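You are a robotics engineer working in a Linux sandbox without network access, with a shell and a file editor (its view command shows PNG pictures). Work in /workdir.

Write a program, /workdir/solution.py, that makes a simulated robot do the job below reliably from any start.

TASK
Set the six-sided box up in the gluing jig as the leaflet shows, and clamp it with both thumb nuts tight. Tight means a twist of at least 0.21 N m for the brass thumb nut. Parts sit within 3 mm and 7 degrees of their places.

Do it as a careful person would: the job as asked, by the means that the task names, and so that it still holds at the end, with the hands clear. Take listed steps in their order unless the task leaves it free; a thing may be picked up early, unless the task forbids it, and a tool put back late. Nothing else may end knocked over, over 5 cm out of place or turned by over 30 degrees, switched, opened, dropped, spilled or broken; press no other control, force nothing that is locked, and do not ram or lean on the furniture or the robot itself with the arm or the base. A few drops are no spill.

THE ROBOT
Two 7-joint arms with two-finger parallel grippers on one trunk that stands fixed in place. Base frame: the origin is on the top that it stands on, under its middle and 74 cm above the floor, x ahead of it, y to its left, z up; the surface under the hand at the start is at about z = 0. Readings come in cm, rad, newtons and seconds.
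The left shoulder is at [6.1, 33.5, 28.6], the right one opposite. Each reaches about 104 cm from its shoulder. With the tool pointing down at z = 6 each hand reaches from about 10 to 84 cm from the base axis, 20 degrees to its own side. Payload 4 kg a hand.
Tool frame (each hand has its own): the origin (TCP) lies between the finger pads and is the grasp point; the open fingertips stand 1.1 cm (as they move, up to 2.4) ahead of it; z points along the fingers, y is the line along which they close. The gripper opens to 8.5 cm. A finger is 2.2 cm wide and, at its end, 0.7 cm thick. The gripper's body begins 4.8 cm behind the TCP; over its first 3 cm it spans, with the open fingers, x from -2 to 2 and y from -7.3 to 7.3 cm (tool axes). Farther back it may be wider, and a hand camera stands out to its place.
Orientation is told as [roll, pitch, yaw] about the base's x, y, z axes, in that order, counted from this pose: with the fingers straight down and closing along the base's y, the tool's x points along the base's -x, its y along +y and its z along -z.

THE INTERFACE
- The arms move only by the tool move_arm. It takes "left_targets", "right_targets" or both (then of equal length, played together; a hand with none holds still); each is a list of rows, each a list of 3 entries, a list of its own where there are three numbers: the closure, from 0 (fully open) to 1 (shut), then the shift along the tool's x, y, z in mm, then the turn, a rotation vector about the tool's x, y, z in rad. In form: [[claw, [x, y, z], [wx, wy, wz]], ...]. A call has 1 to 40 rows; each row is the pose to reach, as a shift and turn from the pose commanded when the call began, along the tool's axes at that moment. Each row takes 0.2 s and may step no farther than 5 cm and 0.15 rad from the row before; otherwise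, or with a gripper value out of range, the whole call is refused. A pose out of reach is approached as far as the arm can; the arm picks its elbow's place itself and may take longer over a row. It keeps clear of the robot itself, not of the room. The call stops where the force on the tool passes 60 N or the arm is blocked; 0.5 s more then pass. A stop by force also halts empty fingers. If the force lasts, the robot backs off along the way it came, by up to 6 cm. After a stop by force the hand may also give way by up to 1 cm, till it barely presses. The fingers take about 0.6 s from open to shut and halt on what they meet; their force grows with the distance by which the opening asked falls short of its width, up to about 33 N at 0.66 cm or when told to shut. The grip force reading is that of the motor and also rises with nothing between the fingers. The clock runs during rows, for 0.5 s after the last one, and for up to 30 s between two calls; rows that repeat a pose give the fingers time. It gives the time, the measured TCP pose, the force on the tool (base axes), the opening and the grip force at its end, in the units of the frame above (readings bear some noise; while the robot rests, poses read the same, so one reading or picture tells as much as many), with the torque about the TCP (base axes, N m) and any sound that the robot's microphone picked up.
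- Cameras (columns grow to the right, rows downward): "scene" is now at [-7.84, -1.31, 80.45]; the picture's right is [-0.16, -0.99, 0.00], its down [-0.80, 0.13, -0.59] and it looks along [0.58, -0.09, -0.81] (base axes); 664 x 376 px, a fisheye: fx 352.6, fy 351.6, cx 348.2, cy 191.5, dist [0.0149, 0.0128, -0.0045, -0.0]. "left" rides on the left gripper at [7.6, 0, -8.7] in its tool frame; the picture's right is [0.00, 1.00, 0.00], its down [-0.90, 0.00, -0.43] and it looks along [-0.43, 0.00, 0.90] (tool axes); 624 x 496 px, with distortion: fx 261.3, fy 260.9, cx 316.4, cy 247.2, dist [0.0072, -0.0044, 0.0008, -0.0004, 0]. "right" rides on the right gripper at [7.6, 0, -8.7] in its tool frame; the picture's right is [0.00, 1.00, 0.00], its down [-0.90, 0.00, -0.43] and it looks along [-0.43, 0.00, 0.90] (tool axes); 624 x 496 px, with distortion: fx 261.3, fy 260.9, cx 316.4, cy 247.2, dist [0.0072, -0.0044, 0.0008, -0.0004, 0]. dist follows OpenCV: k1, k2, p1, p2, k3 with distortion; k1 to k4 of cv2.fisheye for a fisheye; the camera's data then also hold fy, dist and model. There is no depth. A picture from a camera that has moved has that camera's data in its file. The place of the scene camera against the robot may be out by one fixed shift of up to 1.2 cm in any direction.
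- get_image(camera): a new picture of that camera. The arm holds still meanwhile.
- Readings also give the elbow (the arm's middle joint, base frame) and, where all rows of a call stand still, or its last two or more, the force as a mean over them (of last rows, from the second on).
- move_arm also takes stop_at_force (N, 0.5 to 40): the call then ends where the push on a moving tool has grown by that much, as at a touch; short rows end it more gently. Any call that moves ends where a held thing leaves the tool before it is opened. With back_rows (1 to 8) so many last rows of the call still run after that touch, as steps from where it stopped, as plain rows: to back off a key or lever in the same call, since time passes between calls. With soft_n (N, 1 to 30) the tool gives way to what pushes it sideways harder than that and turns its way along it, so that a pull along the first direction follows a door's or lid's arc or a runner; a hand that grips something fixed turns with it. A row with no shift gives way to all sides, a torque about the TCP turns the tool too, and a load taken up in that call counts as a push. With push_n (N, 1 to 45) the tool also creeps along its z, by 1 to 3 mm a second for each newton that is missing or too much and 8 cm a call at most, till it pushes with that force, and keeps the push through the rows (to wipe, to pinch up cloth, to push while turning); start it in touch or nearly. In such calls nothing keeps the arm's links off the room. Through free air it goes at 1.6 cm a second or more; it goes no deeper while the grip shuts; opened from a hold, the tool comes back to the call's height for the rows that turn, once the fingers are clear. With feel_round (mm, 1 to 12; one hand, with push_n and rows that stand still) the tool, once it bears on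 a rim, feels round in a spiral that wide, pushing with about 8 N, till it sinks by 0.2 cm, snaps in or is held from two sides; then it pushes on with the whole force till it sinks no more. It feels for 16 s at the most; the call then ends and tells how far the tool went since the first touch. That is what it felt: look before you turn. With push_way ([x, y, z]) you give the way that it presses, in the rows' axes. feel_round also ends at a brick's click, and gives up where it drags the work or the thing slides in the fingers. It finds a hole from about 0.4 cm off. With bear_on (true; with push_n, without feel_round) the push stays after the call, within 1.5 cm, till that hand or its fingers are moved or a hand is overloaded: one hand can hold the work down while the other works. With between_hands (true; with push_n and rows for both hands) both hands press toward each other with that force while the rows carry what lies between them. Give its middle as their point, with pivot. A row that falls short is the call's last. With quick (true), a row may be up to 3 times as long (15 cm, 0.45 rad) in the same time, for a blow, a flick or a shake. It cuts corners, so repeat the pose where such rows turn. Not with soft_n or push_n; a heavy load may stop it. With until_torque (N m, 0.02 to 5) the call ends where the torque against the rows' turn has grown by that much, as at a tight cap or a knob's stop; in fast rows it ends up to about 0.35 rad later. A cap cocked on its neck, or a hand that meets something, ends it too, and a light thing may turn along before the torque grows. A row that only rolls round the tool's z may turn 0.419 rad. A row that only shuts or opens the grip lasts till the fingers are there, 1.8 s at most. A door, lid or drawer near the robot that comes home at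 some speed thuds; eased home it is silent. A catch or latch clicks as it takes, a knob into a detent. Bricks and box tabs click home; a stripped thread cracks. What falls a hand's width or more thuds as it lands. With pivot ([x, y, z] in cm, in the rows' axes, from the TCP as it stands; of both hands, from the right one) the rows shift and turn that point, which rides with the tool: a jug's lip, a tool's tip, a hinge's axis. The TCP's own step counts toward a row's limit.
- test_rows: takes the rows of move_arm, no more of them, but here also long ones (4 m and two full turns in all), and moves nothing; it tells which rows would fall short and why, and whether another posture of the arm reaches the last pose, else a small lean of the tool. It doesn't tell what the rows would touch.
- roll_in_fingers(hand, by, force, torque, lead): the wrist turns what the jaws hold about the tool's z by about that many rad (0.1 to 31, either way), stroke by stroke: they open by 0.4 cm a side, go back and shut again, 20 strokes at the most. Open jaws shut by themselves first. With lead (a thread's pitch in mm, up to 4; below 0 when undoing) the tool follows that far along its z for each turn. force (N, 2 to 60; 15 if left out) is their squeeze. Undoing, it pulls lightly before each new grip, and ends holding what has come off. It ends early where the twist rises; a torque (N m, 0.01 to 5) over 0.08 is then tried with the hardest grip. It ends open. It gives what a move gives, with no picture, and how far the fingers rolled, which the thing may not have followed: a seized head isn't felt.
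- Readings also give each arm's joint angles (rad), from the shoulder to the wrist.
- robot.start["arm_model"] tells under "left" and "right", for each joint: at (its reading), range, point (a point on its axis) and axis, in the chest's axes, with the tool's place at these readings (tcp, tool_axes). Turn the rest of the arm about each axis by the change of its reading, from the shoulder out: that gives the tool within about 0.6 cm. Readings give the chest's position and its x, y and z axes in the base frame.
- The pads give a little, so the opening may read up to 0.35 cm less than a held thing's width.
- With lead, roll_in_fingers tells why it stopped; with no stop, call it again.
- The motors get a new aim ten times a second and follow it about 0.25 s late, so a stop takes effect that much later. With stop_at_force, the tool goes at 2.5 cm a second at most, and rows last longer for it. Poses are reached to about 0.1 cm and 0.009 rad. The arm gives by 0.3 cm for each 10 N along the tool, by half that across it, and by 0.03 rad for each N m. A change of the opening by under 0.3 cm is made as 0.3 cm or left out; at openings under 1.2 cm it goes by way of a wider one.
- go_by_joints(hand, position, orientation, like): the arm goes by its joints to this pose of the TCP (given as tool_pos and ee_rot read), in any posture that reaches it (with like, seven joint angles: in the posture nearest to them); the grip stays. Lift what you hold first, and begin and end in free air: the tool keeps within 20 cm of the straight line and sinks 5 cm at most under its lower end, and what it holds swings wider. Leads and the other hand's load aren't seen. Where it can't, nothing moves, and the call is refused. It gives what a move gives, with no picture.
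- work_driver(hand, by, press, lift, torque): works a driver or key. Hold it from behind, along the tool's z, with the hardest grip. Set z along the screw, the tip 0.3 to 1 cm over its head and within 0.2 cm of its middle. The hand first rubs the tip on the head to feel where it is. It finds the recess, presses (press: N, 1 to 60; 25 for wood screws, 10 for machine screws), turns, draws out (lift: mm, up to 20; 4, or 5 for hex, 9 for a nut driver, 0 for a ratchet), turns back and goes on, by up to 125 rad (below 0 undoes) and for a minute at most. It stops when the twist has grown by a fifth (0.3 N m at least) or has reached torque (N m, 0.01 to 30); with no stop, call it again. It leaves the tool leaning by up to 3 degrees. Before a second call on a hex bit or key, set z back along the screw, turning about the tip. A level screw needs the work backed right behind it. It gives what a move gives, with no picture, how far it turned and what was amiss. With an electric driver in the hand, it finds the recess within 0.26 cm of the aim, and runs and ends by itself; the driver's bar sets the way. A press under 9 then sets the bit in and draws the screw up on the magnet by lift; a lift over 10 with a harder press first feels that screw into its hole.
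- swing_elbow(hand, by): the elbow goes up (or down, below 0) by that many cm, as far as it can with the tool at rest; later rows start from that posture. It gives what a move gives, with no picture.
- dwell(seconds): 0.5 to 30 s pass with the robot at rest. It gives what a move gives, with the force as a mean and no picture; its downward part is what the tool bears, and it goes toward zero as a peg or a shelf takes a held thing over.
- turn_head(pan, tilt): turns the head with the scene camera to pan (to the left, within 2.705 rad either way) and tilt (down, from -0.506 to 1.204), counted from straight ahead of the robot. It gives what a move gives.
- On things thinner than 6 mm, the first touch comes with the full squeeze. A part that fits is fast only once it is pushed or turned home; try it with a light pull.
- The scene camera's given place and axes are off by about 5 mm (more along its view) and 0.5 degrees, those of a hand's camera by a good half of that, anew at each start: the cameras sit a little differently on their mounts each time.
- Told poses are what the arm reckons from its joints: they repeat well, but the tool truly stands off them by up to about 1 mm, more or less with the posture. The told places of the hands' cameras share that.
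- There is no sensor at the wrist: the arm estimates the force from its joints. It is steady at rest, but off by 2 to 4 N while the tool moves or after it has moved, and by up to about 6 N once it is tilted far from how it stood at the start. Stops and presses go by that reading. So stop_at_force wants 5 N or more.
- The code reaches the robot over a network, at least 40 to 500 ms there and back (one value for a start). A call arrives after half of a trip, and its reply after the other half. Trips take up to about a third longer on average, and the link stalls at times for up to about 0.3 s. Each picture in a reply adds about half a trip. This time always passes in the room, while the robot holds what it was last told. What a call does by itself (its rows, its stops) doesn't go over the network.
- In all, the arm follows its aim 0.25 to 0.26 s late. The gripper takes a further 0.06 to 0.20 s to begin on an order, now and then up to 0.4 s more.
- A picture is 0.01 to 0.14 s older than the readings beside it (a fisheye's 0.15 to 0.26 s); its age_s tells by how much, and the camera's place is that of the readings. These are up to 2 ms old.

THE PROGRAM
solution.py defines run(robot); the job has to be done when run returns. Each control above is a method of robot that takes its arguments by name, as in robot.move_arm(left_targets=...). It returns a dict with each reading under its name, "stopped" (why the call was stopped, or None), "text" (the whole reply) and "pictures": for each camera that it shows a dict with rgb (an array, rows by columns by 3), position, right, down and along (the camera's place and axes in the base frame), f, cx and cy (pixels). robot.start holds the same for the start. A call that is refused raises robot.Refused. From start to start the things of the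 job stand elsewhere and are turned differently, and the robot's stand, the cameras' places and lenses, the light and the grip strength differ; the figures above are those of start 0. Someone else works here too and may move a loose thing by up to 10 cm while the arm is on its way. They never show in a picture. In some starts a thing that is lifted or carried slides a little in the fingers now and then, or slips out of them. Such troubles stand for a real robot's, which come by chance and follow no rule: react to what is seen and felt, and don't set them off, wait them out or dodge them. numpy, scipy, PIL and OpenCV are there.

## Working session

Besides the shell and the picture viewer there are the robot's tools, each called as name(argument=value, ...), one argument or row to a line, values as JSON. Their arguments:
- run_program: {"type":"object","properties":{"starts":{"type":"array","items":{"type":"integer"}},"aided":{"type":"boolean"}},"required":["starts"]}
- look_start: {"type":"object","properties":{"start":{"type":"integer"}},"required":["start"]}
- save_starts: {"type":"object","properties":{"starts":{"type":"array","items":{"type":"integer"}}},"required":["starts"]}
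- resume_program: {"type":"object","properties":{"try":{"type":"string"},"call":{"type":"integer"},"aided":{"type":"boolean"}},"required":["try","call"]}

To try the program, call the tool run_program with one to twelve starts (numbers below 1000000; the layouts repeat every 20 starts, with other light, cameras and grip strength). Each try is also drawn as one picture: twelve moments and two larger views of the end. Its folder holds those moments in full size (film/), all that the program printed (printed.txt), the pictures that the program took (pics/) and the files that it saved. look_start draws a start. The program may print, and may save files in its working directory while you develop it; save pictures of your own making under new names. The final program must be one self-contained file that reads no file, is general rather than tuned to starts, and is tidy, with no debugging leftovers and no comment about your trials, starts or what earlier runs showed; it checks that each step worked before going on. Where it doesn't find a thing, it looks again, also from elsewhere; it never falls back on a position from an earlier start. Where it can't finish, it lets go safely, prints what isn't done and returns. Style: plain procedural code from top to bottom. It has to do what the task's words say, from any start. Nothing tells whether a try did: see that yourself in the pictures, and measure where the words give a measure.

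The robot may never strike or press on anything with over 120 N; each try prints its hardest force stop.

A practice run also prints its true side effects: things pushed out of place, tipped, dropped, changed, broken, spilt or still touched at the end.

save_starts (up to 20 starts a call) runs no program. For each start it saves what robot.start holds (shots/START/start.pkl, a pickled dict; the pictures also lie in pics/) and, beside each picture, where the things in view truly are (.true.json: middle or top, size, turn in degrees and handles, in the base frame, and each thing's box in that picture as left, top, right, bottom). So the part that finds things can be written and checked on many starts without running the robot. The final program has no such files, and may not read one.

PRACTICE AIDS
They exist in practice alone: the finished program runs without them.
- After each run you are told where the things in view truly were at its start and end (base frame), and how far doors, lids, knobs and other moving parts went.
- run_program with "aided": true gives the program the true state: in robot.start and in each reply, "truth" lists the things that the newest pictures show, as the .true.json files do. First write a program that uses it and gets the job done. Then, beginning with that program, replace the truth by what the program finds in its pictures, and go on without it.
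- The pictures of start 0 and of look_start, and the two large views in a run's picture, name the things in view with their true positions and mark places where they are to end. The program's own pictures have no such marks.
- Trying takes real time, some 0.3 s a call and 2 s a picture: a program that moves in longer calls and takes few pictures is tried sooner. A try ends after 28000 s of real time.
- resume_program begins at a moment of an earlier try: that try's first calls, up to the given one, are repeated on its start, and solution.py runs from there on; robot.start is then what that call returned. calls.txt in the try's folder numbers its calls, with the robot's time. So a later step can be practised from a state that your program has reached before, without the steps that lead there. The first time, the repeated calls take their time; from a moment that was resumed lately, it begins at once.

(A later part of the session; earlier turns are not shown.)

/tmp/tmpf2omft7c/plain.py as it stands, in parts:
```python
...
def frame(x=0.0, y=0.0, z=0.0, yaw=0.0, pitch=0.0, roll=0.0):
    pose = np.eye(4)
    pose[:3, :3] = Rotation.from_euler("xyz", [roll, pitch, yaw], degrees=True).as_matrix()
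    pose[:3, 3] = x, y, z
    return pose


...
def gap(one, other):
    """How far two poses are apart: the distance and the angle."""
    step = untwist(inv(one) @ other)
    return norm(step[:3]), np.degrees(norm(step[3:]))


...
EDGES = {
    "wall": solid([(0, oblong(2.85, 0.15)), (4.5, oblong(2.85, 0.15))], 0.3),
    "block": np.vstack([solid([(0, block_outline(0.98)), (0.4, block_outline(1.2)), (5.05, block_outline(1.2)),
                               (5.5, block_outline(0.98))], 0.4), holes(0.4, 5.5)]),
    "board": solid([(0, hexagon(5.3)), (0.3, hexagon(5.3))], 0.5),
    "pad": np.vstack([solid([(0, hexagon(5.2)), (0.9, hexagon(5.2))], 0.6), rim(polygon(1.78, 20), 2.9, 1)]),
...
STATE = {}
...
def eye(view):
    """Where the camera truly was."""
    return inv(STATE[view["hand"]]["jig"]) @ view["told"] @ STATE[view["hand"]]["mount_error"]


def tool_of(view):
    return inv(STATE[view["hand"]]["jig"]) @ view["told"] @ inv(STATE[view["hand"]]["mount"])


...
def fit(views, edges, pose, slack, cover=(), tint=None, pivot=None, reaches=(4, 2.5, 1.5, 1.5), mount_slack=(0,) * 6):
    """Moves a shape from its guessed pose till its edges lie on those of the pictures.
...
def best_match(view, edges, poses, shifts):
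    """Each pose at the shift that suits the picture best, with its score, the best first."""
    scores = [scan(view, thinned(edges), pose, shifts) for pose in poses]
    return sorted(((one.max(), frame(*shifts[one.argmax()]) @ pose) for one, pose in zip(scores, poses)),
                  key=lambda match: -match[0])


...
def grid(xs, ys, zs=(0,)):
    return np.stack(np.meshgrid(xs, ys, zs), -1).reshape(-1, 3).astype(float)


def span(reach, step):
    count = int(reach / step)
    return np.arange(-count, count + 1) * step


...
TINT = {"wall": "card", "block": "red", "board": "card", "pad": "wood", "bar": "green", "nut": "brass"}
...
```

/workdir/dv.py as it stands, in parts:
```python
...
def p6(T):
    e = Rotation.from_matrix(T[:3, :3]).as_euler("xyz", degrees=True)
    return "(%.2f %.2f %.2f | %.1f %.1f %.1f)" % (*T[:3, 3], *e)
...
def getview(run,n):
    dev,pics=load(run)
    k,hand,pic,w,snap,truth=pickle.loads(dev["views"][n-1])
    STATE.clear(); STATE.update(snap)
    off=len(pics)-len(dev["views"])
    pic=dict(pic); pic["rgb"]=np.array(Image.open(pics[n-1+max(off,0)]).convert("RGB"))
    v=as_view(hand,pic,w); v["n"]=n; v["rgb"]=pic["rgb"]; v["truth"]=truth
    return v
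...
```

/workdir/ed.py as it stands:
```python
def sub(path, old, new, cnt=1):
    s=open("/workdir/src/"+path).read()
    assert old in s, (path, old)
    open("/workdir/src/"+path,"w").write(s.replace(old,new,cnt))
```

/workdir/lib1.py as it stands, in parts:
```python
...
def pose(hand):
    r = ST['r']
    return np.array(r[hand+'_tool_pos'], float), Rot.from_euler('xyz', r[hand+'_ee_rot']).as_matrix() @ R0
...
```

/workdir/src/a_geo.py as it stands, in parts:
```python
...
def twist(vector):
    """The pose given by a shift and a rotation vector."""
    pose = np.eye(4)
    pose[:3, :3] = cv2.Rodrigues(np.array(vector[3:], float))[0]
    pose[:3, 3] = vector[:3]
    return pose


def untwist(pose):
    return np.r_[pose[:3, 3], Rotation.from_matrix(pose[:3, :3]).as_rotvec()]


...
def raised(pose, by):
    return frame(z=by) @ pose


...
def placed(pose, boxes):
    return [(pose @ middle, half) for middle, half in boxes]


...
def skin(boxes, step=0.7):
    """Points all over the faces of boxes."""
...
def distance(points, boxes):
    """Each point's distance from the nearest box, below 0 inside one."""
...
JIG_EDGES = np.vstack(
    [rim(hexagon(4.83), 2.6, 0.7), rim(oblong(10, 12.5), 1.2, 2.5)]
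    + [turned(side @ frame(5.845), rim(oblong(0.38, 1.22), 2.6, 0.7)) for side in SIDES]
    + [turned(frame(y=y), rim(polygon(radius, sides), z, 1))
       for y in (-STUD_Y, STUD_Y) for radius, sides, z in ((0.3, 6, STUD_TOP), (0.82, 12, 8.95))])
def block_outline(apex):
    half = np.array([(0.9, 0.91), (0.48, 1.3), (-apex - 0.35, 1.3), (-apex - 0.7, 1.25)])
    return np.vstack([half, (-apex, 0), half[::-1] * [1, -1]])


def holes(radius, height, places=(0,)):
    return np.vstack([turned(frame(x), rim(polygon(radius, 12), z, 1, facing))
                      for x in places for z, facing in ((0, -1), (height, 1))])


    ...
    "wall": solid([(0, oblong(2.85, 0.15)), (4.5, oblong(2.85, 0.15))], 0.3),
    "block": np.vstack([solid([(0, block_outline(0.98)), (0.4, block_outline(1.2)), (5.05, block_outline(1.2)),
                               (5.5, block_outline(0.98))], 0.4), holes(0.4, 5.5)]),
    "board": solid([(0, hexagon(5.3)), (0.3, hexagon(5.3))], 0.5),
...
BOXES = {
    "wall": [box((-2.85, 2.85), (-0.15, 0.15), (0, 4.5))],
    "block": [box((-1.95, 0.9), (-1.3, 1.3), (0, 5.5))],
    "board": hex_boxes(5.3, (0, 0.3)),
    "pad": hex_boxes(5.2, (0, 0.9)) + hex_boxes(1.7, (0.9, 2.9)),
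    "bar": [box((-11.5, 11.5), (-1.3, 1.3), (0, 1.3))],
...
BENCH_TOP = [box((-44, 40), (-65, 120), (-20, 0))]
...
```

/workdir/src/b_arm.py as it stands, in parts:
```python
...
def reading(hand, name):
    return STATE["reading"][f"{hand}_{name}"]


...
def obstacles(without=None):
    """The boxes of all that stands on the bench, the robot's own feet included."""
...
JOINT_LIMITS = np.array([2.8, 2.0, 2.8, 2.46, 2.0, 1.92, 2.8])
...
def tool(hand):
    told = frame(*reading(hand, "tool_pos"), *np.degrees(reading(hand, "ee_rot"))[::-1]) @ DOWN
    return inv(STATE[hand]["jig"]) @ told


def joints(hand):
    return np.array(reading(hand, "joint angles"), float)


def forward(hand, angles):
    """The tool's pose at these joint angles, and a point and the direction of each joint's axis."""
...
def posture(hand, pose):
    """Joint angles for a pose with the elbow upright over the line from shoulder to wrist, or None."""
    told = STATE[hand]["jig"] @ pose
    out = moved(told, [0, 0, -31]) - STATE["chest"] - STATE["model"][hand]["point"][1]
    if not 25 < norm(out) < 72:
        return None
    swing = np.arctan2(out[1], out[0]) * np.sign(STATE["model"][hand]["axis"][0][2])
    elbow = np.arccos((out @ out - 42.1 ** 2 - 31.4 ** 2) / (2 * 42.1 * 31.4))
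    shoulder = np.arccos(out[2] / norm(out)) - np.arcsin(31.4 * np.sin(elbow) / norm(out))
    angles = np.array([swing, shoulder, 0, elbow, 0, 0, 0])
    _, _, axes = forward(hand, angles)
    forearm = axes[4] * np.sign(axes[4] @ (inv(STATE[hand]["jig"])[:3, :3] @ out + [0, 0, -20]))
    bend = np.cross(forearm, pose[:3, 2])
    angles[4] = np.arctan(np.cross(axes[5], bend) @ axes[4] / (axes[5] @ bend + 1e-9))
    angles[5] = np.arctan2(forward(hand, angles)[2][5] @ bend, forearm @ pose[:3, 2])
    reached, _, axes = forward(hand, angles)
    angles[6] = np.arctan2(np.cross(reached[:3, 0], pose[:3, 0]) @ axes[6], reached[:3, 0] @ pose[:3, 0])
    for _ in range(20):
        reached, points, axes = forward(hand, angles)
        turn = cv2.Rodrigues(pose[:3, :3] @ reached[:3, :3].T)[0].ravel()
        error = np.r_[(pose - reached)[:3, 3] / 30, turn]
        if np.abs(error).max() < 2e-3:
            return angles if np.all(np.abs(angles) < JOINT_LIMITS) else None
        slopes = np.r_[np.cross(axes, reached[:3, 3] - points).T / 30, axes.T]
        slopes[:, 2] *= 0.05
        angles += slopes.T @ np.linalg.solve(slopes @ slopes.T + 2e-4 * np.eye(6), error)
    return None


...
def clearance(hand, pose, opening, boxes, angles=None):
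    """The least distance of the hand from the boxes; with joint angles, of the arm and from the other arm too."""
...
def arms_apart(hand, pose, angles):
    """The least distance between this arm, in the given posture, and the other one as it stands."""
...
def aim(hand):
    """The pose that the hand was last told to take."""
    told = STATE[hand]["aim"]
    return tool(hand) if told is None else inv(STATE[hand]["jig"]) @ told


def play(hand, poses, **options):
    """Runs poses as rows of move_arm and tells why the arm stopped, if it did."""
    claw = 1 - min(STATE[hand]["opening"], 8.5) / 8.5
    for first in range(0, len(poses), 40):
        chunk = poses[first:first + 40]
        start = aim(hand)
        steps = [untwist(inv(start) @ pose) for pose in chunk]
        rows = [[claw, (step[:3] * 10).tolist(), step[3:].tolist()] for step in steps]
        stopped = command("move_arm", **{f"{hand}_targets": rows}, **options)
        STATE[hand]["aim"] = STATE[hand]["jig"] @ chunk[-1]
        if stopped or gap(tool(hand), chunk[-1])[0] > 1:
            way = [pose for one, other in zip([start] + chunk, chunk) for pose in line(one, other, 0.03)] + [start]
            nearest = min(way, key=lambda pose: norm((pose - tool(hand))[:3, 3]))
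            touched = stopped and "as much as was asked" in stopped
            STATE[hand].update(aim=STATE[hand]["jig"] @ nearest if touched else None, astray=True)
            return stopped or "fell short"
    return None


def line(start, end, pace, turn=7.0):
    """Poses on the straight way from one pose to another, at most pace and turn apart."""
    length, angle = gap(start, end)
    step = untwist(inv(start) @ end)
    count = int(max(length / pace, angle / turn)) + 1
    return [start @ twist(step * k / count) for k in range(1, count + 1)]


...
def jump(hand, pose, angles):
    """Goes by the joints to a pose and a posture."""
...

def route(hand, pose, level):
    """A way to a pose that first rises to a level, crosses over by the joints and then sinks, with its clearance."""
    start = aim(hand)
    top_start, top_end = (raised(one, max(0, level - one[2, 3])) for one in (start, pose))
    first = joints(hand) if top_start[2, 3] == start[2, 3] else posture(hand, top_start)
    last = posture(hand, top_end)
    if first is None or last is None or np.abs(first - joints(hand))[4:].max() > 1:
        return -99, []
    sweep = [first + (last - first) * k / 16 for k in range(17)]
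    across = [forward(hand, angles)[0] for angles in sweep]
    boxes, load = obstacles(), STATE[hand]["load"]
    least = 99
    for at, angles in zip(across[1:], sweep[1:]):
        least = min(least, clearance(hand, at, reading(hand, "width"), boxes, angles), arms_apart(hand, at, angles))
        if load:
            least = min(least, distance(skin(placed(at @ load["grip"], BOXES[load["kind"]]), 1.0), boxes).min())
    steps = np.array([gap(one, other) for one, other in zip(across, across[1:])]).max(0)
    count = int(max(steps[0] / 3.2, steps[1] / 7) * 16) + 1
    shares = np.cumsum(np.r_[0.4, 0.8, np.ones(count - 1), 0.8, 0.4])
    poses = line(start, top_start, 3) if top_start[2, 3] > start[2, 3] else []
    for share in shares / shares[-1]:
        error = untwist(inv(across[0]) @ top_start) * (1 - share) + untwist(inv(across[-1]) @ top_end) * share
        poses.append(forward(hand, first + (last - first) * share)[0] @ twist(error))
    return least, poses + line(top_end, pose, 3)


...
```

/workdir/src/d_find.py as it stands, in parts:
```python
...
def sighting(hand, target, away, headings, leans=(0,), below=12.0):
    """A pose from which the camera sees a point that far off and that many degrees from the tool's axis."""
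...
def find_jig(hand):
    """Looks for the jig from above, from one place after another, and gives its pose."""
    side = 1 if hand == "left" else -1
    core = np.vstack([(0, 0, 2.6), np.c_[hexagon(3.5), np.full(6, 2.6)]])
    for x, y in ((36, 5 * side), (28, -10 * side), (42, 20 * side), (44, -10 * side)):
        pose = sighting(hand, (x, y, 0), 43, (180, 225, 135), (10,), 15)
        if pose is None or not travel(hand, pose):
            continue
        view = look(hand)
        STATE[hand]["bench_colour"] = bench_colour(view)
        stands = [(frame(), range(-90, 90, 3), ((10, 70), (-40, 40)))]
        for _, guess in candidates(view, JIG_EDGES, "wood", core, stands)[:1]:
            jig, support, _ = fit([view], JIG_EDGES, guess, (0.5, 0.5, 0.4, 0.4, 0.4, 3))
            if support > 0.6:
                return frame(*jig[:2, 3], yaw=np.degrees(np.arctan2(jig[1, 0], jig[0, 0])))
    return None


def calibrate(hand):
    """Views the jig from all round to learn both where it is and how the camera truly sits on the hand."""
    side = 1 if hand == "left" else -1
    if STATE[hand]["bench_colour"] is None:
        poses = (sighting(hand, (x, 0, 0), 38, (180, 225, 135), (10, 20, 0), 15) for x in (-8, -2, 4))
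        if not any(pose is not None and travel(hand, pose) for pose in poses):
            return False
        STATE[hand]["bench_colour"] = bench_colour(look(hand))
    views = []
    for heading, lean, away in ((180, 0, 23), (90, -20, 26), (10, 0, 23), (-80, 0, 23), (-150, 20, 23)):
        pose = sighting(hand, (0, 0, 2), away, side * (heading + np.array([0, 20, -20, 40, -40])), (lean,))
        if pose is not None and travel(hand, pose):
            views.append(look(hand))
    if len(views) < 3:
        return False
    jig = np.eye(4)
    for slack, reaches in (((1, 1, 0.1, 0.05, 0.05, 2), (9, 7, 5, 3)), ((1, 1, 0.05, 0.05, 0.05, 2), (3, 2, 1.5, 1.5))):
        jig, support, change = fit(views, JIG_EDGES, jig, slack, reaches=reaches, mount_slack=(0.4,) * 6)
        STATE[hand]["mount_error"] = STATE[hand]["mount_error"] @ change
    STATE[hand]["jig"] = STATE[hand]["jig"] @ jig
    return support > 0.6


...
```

View /workdir/v/a.png

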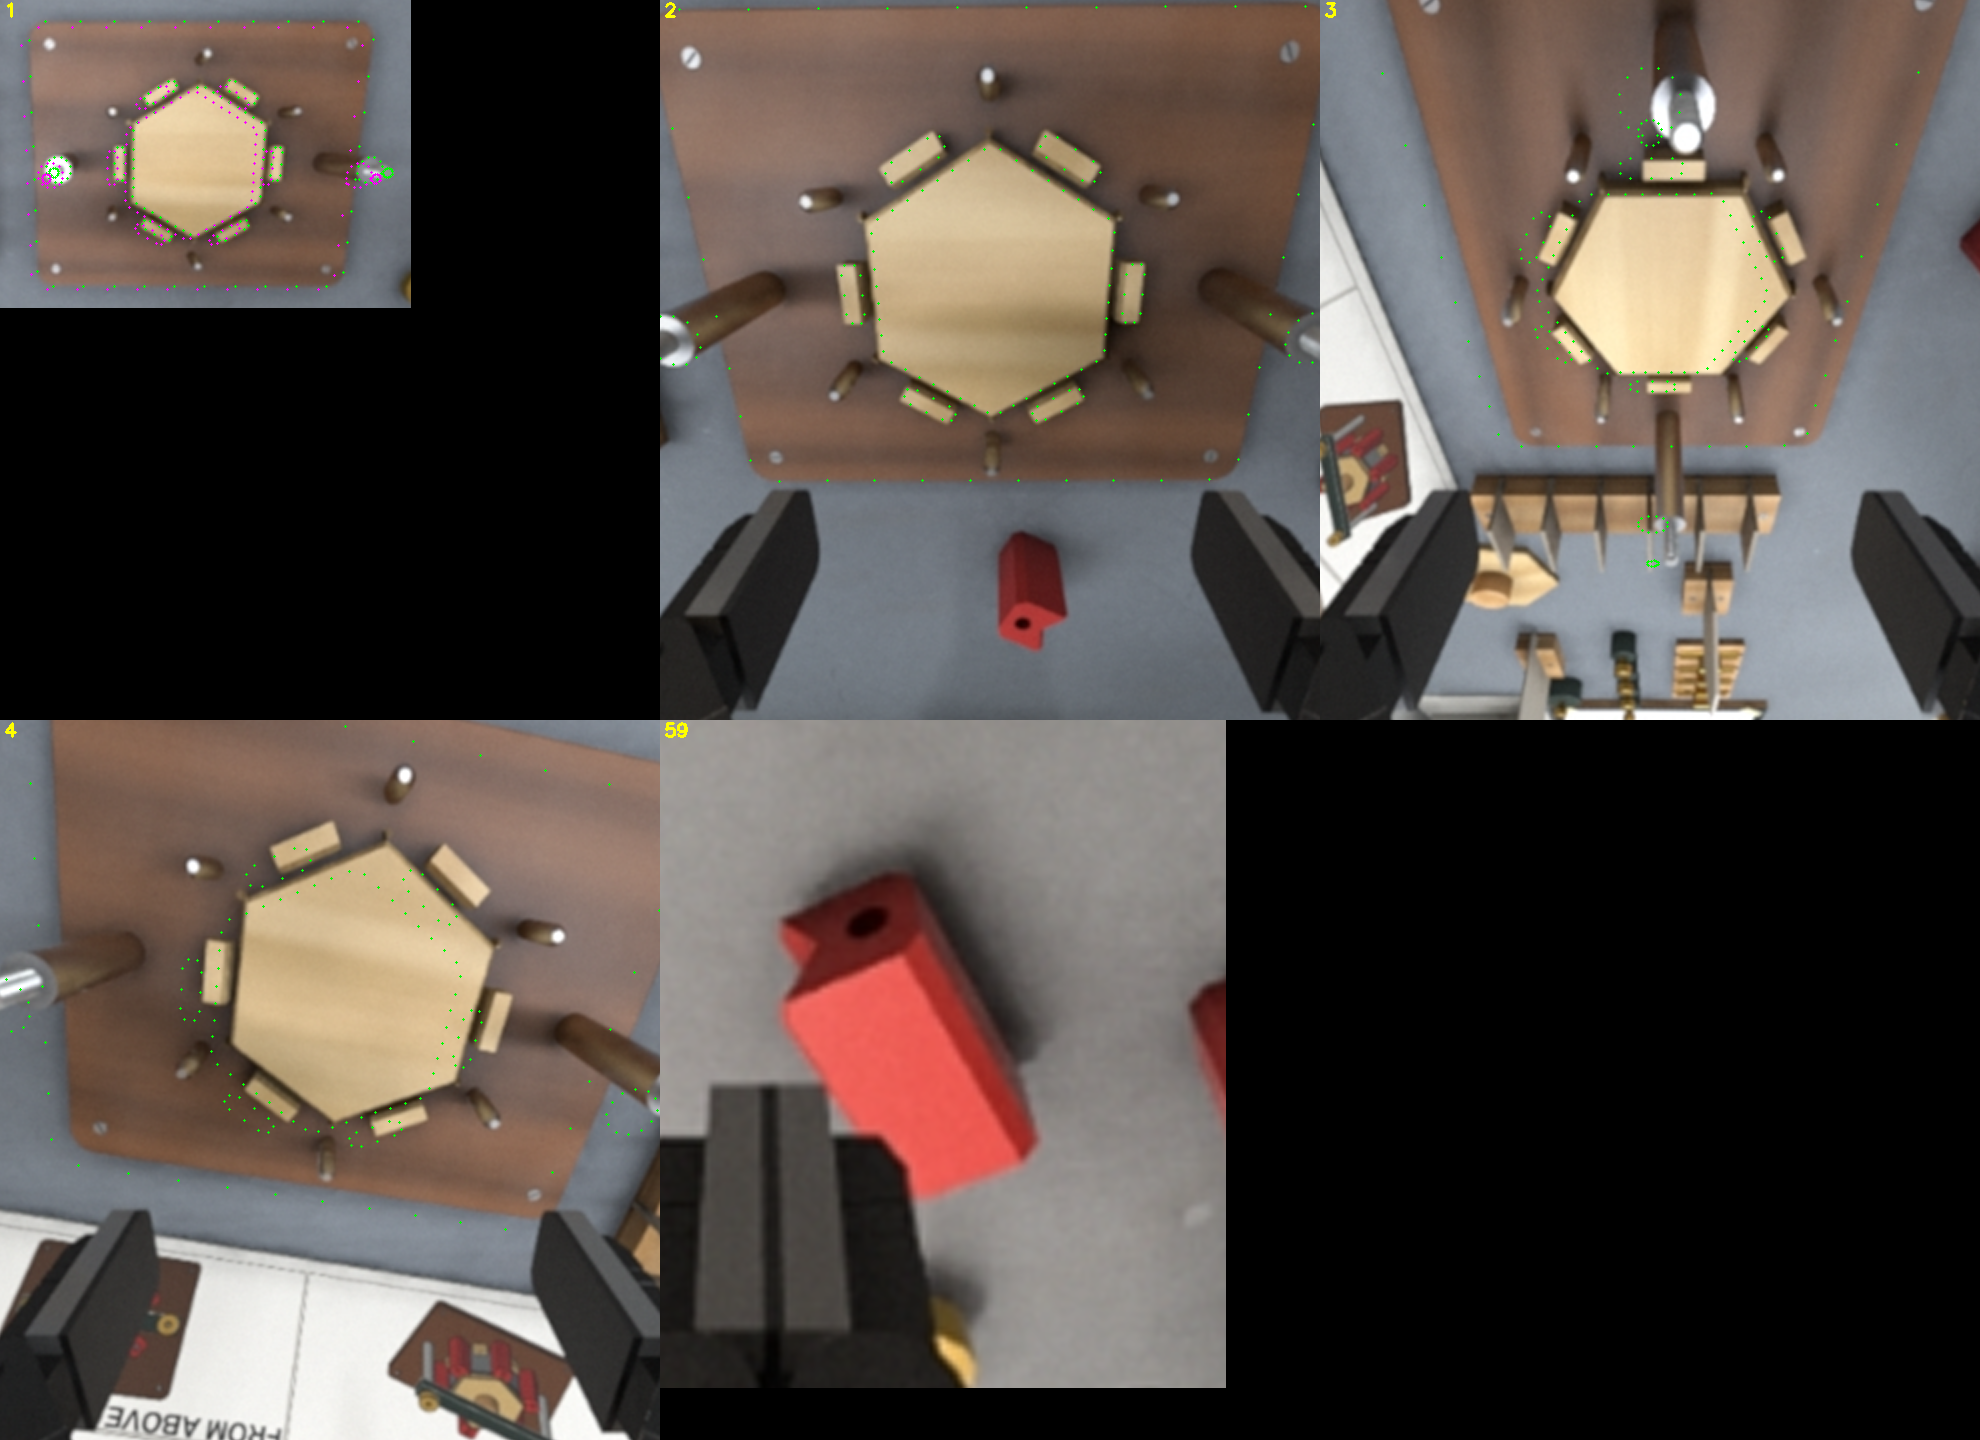

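```bash
cd /workdir && cat > x.py <<'E'
from dv import *
import re,collections
out=collections.defaultdict(list)
for d in sorted(glob.glob("runs/015_start*")):
    txt=open(d+"/log.txt").read(); seen=set()
    for m in re.finditer(r"pick (\w+) (\w+) True(?:(?!MARK).)*?measure_grip \1 \w+ pic (\d+)",txt,re.S):
        h,kind,n=m.group(1),m.group(2),int(m.group(3))
        if kind in("wall","board"): continue
        v=getview(d,n); at=tool_of(v); exp=at@STATE[h]["load"]["grip"]; pv=at@frame(z=1.5)
        r=[]
        for slack,tint in (((0.06,0.04,0.03,0,0.4,0),TINT[kind]),((0.06,0.04,0.03,0,0.4,0),None),((0.3,0.05,0.3,0,3,0),None)):
            p,s,_=fit([v],EDGES[kind],exp,slack,(),tint,pv); r+=[s]
            if tint is None: r+=[gap(p,exp)[0]]
        out[kind].append(r)
for k,r in out.items():
    r=np.array(r); print(k,len(r)); print(r[np.argsort(r[:,1])][:8].T); print("mean",r.mean(0),"max",r.max(0), "gain",np.sort(r[:,3]-r[:,1])[-5:])
E
python3 x.py
```

```text
block 36
[[0.29 0.34 0.36 0.55 0.68 0.63 0.61 0.68]
 [0.34 0.41 0.42 0.72 0.73 0.74 0.78 0.78]
 [0.03 0.07 0.05 0.08 0.05 0.07 0.05 0.02]
 [0.39 0.46 0.52 0.88 0.71 0.84 0.78 0.77]
 [0.22 0.3  0.14 0.22 0.11 0.17 0.05 0.05]]
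mean [0.71 0.8  0.05 0.81 0.1 ] max [0.98 0.98 0.09 0.97 0.3 ] gain [0.06 0.06 0.1  0.1  0.16]
pad 2
[[0.57 0.66]
 [0.57 0.74]
 [0.04 0.06]
 [0.57 0.76]
 [0.06 0.06]]
mean [0.62 0.66 0.05 0.67 0.06] max [0.66 0.74 0.06 0.76 0.06] gain [0.   0.03]
bar 1
[[0.63]
 [0.66]
 [0.03]
 [0.73]
 [0.05]]
mean [0.63 0.66 0.03 0.73 0.05] max [0.63 0.66 0.03 0.73 0.05] gain [0.07]
nut 1
[[0.51]
 [0.57]
 [0.02]
 [0.59]
 [0.04]]
mean [0.51 0.57 0.02 0.59 0.04] max [0.51 0.57 0.02 0.59 0.04] gain [0.03]
```

```bash
cd /workdir && cp -r src src_v2 && cat > x.py <<'E'
from ed import sub
def between(path,a,b,new):
    s=open("src/"+path).read(); i=s.index(a); j=s.index(b,i) if b else len(s)
    open("src/"+path,"w").write(s[:i]+new+s[j:])
sub("a_geo.py","[(0.9, 0.91), (0.48, 1.3), (-apex - 0.35, 1.3), (-apex - 0.7, 1.25)]","[(0.91, 0.91), (0.47, 1.31), (-apex - 0.41, 1.31), (-apex - 0.71, 1.25)]")
sub("a_geo.py","(0.4, block_outline(1.2)), (5.05, block_outline(1.2))","(0.4, block_outline(1.18)), (5.05, block_outline(1.18))")
sub("a_geo.py","holes(0.4, 5.5)","holes(0.41, 5.5)")
# arm
sub("b_arm.py",'''reached[:3, 0] @ pose[:3, 0])
    for _ in range(20):''','''reached[:3, 0] @ pose[:3, 0])
    return solved(hand, pose, angles, JOINT_LIMITS)


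def solved(hand, pose, angles, limits):
    """Joint angles for a pose, near the given ones and within limits, or None."""
    for _ in range(20):''')
sub("b_arm.py","np.abs(angles) < JOINT_LIMITS) else None","np.abs(angles) < limits) else None")
sub("b_arm.py","angles += slopes.T @","angles = angles + slopes.T @")
sub("b_arm.py",'''    claw = 1 - min(STATE[hand]["opening"], 8.5) / 8.5
    for first in range(0, len(poses), 40):
        chunk''','''    claw = 1 - min(STATE[hand]["opening"], 8.5) / 8.5
    for first in range(0, len(poses), 40):
        if STATE[hand]["load"] and not still_held(hand):
            return "dropped"
        chunk''')
between("b_arm.py","def route(",None,'''def route(hand, pose, level, bow):
    """A way to a pose that rises to a level, crosses over by the joints in a bow and then sinks, with its clearance."""
    start, limits = aim(hand), np.maximum(JOINT_LIMITS, np.abs(joints(hand)) + 0.05)
    top_start, top_end = (raised(one, max(0, level - one[2, 3])) for one in (start, pose))
    first, last = solved(hand, top_start, joints(hand), limits), posture(hand, top_end)
    if first is None or last is None:
        return -99, []

    def on_the_way(share):
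        return np.clip(first + (last - first) * share + bow * np.sin(np.pi * share), -limits, limits)

    sweep = [on_the_way(share) for share in np.linspace(0, 1, 21)]
    across = [forward(hand, angles)[0] for angles in sweep]
    boxes, load = obstacles(), STATE[hand]["load"]
    least = 99
    for at, angles in zip(across[1:], sweep[1:]):
        least = min(least, clearance(hand, at, reading(hand, "width"), boxes, angles), arms_apart(hand, at, angles))
        if load:
            points = skin(placed(at @ load["grip"], BOXES[load["kind"]]), 1.0)
            least = min(least, distance(points, boxes + BENCH_TOP).min())
    steps = np.array([gap(one, other) for one, other in zip(across, across[1:])]).max(0)
    count = int(max(steps[0] / 3.2, steps[1] / 7) * 20) + 1
    shares = np.cumsum(np.r_[0.4, 0.8, np.ones(count - 1), 0.8, 0.4])
    poses = line(start, top_start, 3) if top_start[2, 3] > start[2, 3] else []
    for share in shares / shares[-1]:
        error = untwist(inv(across[0]) @ top_start) * (1 - share) + untwist(inv(across[-1]) @ top_end) * share
        poses.append(forward(hand, on_the_way(share))[0] @ twist(error))
    return least, poses + line(top_end, pose, 3)


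def travel(hand, pose):
    """Takes the hand to a pose in free air, over all that is in the way. Tells whether it got there."""
    angles = None if pose is None else posture(hand, pose)
    if angles is None:
        return False
    bows = np.random.default_rng(0).normal(size=(40, 7)) * (0.25, 0.25, 0, 0.35, 0, 0.3, 0.6)
    ways = [(level, 0) for level in (0, 15, 19, 23, 28, 34, 42)] + list(zip(itertools.cycle((15, 21, 27)), bows))
    best = (-99, [])
    for number, (level, bow) in enumerate(ways):
        best = max(best, route(hand, pose, level, bow), key=lambda way: way[0])
        if best[0] > (1.2 if number < 6 else 0.7):
            break
    if best[0] < 0.2:
        return False
    if play(hand, best[1]) not in (None, "fell short") or (STATE[hand]["load"] and not still_held(hand)):
        return False
    off = gap(tool(hand), pose)
    if STATE[hand]["astray"] or off[0] > 0.15 or off[1] > 0.7 or np.abs(joints(hand) - angles)[[2, 3, 6]].max() > 0.3:
        return jump(hand, pose, angles) is None
    return True


def still_held(hand):
    return reading(hand, "width") > 0.12 and abs(reading(hand, "width") - STATE[hand]["load"]["width"]) < 0.35
''')
# calibration
sub("d_find.py",'''        poses = (sighting(hand, (x, 0, 0), 38, (180, 225, 135), (10, 20, 0), 15) for x in (-8, -2, 4))
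        if not any(pose is not None and travel(hand, pose) for pose in poses):
''','''        if not any(travel(hand, sighting(hand, (x, 0, 0), 38, (180, 225, 135), (10, 20, 0), 15)) for x in (-8, -2, 4)):
''')
sub("d_find.py",'''    jig = np.eye(4)
    for slack, reaches in''','''    shifts = grid(span(2.4, 0.12), span(2.4, 0.12))
    seen = np.concatenate([best_match(view, JIG_EDGES, [np.eye(4)], shifts)[0][1][:2, 3] for view in views])
    causes = np.vstack([np.c_[np.eye(2), -eye(view)[:2, :3]] for view in views])
    errors = np.linalg.solve(causes.T @ causes + np.diag([0.01, 0.01, 0.1, 0.1, 0.1]), causes.T @ seen)
    jig, STATE[hand]["mount_error"] = frame(*errors[:2]), STATE[hand]["mount_error"] @ frame(*errors[2:])
    for slack, reaches in''')
sub("d_find.py","((1, 1, 0.1, 0.05, 0.05, 2), (9, 7, 5, 3))","((1, 1, 0.03, 0.05, 0.05, 2), (7, 5, 4, 3))")
s=open("src/d_find.py").read()
s=s.replace("if pose is not None and travel(hand, pose):","if travel(hand, pose):").replace("if pose is None or not travel(hand, pose):","if not travel(hand, pose):")
open("src/d_find.py","w").write(s)
E
python3 x.py && cat > x.py <<'E'
from dv import *
import re
for d in sorted(glob.glob("runs/015_start*")):
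    txt=open(d+"/log.txt").read()
    ms=re.findall(r"calibrate (\w+) \w+ pic (\d+) support (\S+).* jig (\(.*\)) mount (\(.*\))",txt); end=re.findall(r"find_leaflet pic (\d+)",txt)
    for k,(h,n,sup,jg,mt) in enumerate(ms):
        n=int(n); vs=[]
        for i in range(n,n+5):
            if i>len(load(d)[0]["views"]) or (end and i>=int(end[0])): break
            v=getview(d,i)
            if v["hand"]==h: vs.append(v)
        getview(d,n); it=iter(vs)
        S.travel=lambda hand,pose:True; cnt=[0]
        def tr(hand,pose): cnt[0]+=1; return cnt[0]<=len(vs)
        S.travel=tr; S.look=lambda hand:next(it); S.sighting=lambda *a:None
        ok=S.calibrate(h)
        print(d[9:],h[0],len(vs),ok,p6(STATE[h]["jig"]),p6(STATE[h]["mount_error"]),"was",sup,jg[:19],mt[:19])
E
python3 x.py
```

```text
start16 l 5 True (26.93 -0.97 -0.02 | 0.1 -0.0 0.2) (-0.08 -0.03 0.18 | -0.0 0.1 -0.0) was 0.89 (26.93 -0.97 -0.02  (-0.08 -0.03 0.18 |
start16 r 5 True (27.03 -0.97 0.01 | 0.1 -0.1 -0.3) (-0.02 0.04 0.18 | -0.2 0.1 0.4) was 0.90 (27.03 -0.97 0.00 | (-0.02 0.04 0.18 | 
start2 l 5 True (36.95 -0.99 -0.08 | 0.0 0.1 -0.1) (0.11 -0.02 0.27 | 0.1 0.2 -0.1) was 0.91 (36.95 -0.99 -0.08  (0.11 -0.02 0.27 | 
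start2 r 5 True (36.98 -1.11 0.09 | -0.1 0.1 0.0) (0.25 0.12 -0.16 | -0.3 0.4 -0.0) was 0.91 (36.98 -1.11 0.09 | (0.25 0.12 -0.16 | 
start23 l 5 True (36.94 -1.01 0.02 | 0.0 0.0 -0.0) (-0.25 -0.01 -0.30 | 0.0 0.4 -0.3) was 0.91 (36.94 -1.01 0.02 | (-0.25 -0.01 -0.30 
start23 r 5 True (36.95 -1.07 0.17 | -0.1 0.0 -0.1) (0.04 0.14 0.09 | -0.1 -0.1 0.3) was 0.91 (36.95 -1.07 0.18 | (0.04 0.14 0.08 | -
start26 l 5 True (36.94 3.96 -0.11 | -0.0 0.1 -0.1) (-0.05 0.08 -0.08 | -0.0 -0.2 0.1) was 0.89 (36.94 3.96 -0.11 | (-0.05 0.08 -0.08 |
start26 r 5 True (37.03 4.01 -0.02 | 0.0 -0.0 -0.0) (-0.01 0.29 0.09 | -0.1 0.0 0.2) was 0.88 (37.03 4.01 -0.02 | (-0.01 0.29 0.09 | 
start30 l 5 True (37.04 -0.96 0.02 | 0.1 -0.1 0.0) (0.09 0.06 -0.05 | 0.1 -0.2 -0.1) was 0.89 (37.04 -0.96 0.02 | (0.09 0.06 -0.05 | 
start30 r 5 True (37.04 -1.02 -0.04 | 0.1 -0.0 -0.2) (0.06 -0.08 -0.02 | 0.0 -0.0 0.5) was 0.91 (37.04 -1.02 -0.04  (0.05 -0.07 -0.02 |
start32 l 5 True (36.94 -1.01 0.07 | -0.1 0.1 -0.4) (-0.29 0.33 0.25 | -0.1 -0.5 0.3) was 0.50 (37.09 -1.41 0.65 | (0.07 0.34 -0.36 | 
start34 l 5 True (36.89 -6.02 0.04 | -0.0 0.1 0.5) (-0.64 -0.07 -0.36 | -0.1 0.6 -0.6) was 0.88 (36.89 -6.02 0.04 | (-0.66 -0.07 -0.36 
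start34 r 5 True (36.93 -6.08 0.06 | -0.2 0.1 0.1) (0.02 -0.02 0.05 | -0.1 0.3 -0.1) was 0.92 (36.93 -6.08 0.06 | (0.02 -0.02 0.05 | 
start39 l 4 True (36.87 -11.04 -0.07 | 0.0 0.1 -0.1) (-0.09 -0.08 0.06 | 0.2 -0.3 0.0) was 0.89 (36.87 -11.04 -0.07 (-0.09 -0.08 0.06 |
start39 r 5 True (36.78 -11.10 0.12 | -0.2 -0.0 -1.9) (0.21 0.07 -0.35 | 0.1 -1.2 2.1) was 0.73 (36.78 -11.10 0.14  (0.20 0.06 -0.37 | 
start4 l 5 True (31.99 9.03 0.04 | 0.1 -0.0 0.1) (-0.17 -0.18 -0.46 | -0.1 0.2 -0.4) was 0.92 (31.99 9.03 0.04 |  (-0.17 -0.18 -0.46 
start4 r 5 True (32.06 8.96 -0.05 | 0.0 0.0 -0.3) (0.00 0.13 -0.54 | -0.1 0.0 0.2) was 0.86 (32.06 8.96 -0.06 | (0.00 0.13 -0.54 | 
start5 l 5 True (37.07 8.93 -0.14 | -0.2 -0.0 -0.3) (-0.01 -0.07 0.36 | 0.0 -0.2 0.2) was 0.91 (37.07 8.92 -0.14 | (-0.01 -0.07 0.36 |
start5 r 5 True (37.09 8.89 -0.01 | -0.1 -0.1 -0.2) (0.07 0.15 0.25 | 0.3 0.1 -0.0) was 0.91 (37.09 8.89 -0.01 | (0.06 0.15 0.25 | 0
start7 l 5 True (26.98 -10.96 0.03 | 0.1 0.0 -0.0) (0.12 0.06 -0.18 | -0.5 0.4 0.1) was 0.93 (26.98 -10.96 0.03  (0.11 0.06 -0.18 | 
start7 r 5 True (27.00 -10.90 -0.03 | 0.1 0.0 0.2) (0.01 -0.03 0.05 | 0.0 0.0 -0.0) was 0.93 (27.00 -10.90 -0.03 (0.01 -0.03 0.05 | 
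start9 l 5 True (32.00 9.02 -0.02 | 0.0 -0.0 -0.2) (-0.39 0.03 0.46 | -0.2 0.4 -0.2) was 0.87 (32.00 9.02 -0.02 | (-0.41 0.02 0.45 | 
start9 r 5 True (32.03 9.08 0.01 | 0.1 -0.0 0.1) (0.27 -0.06 0.76 | -0.4 -0.1 -0.2) was 0.91 (32.03 9.08 0.01 |  (0.26 -0.06 0.76 | 
```

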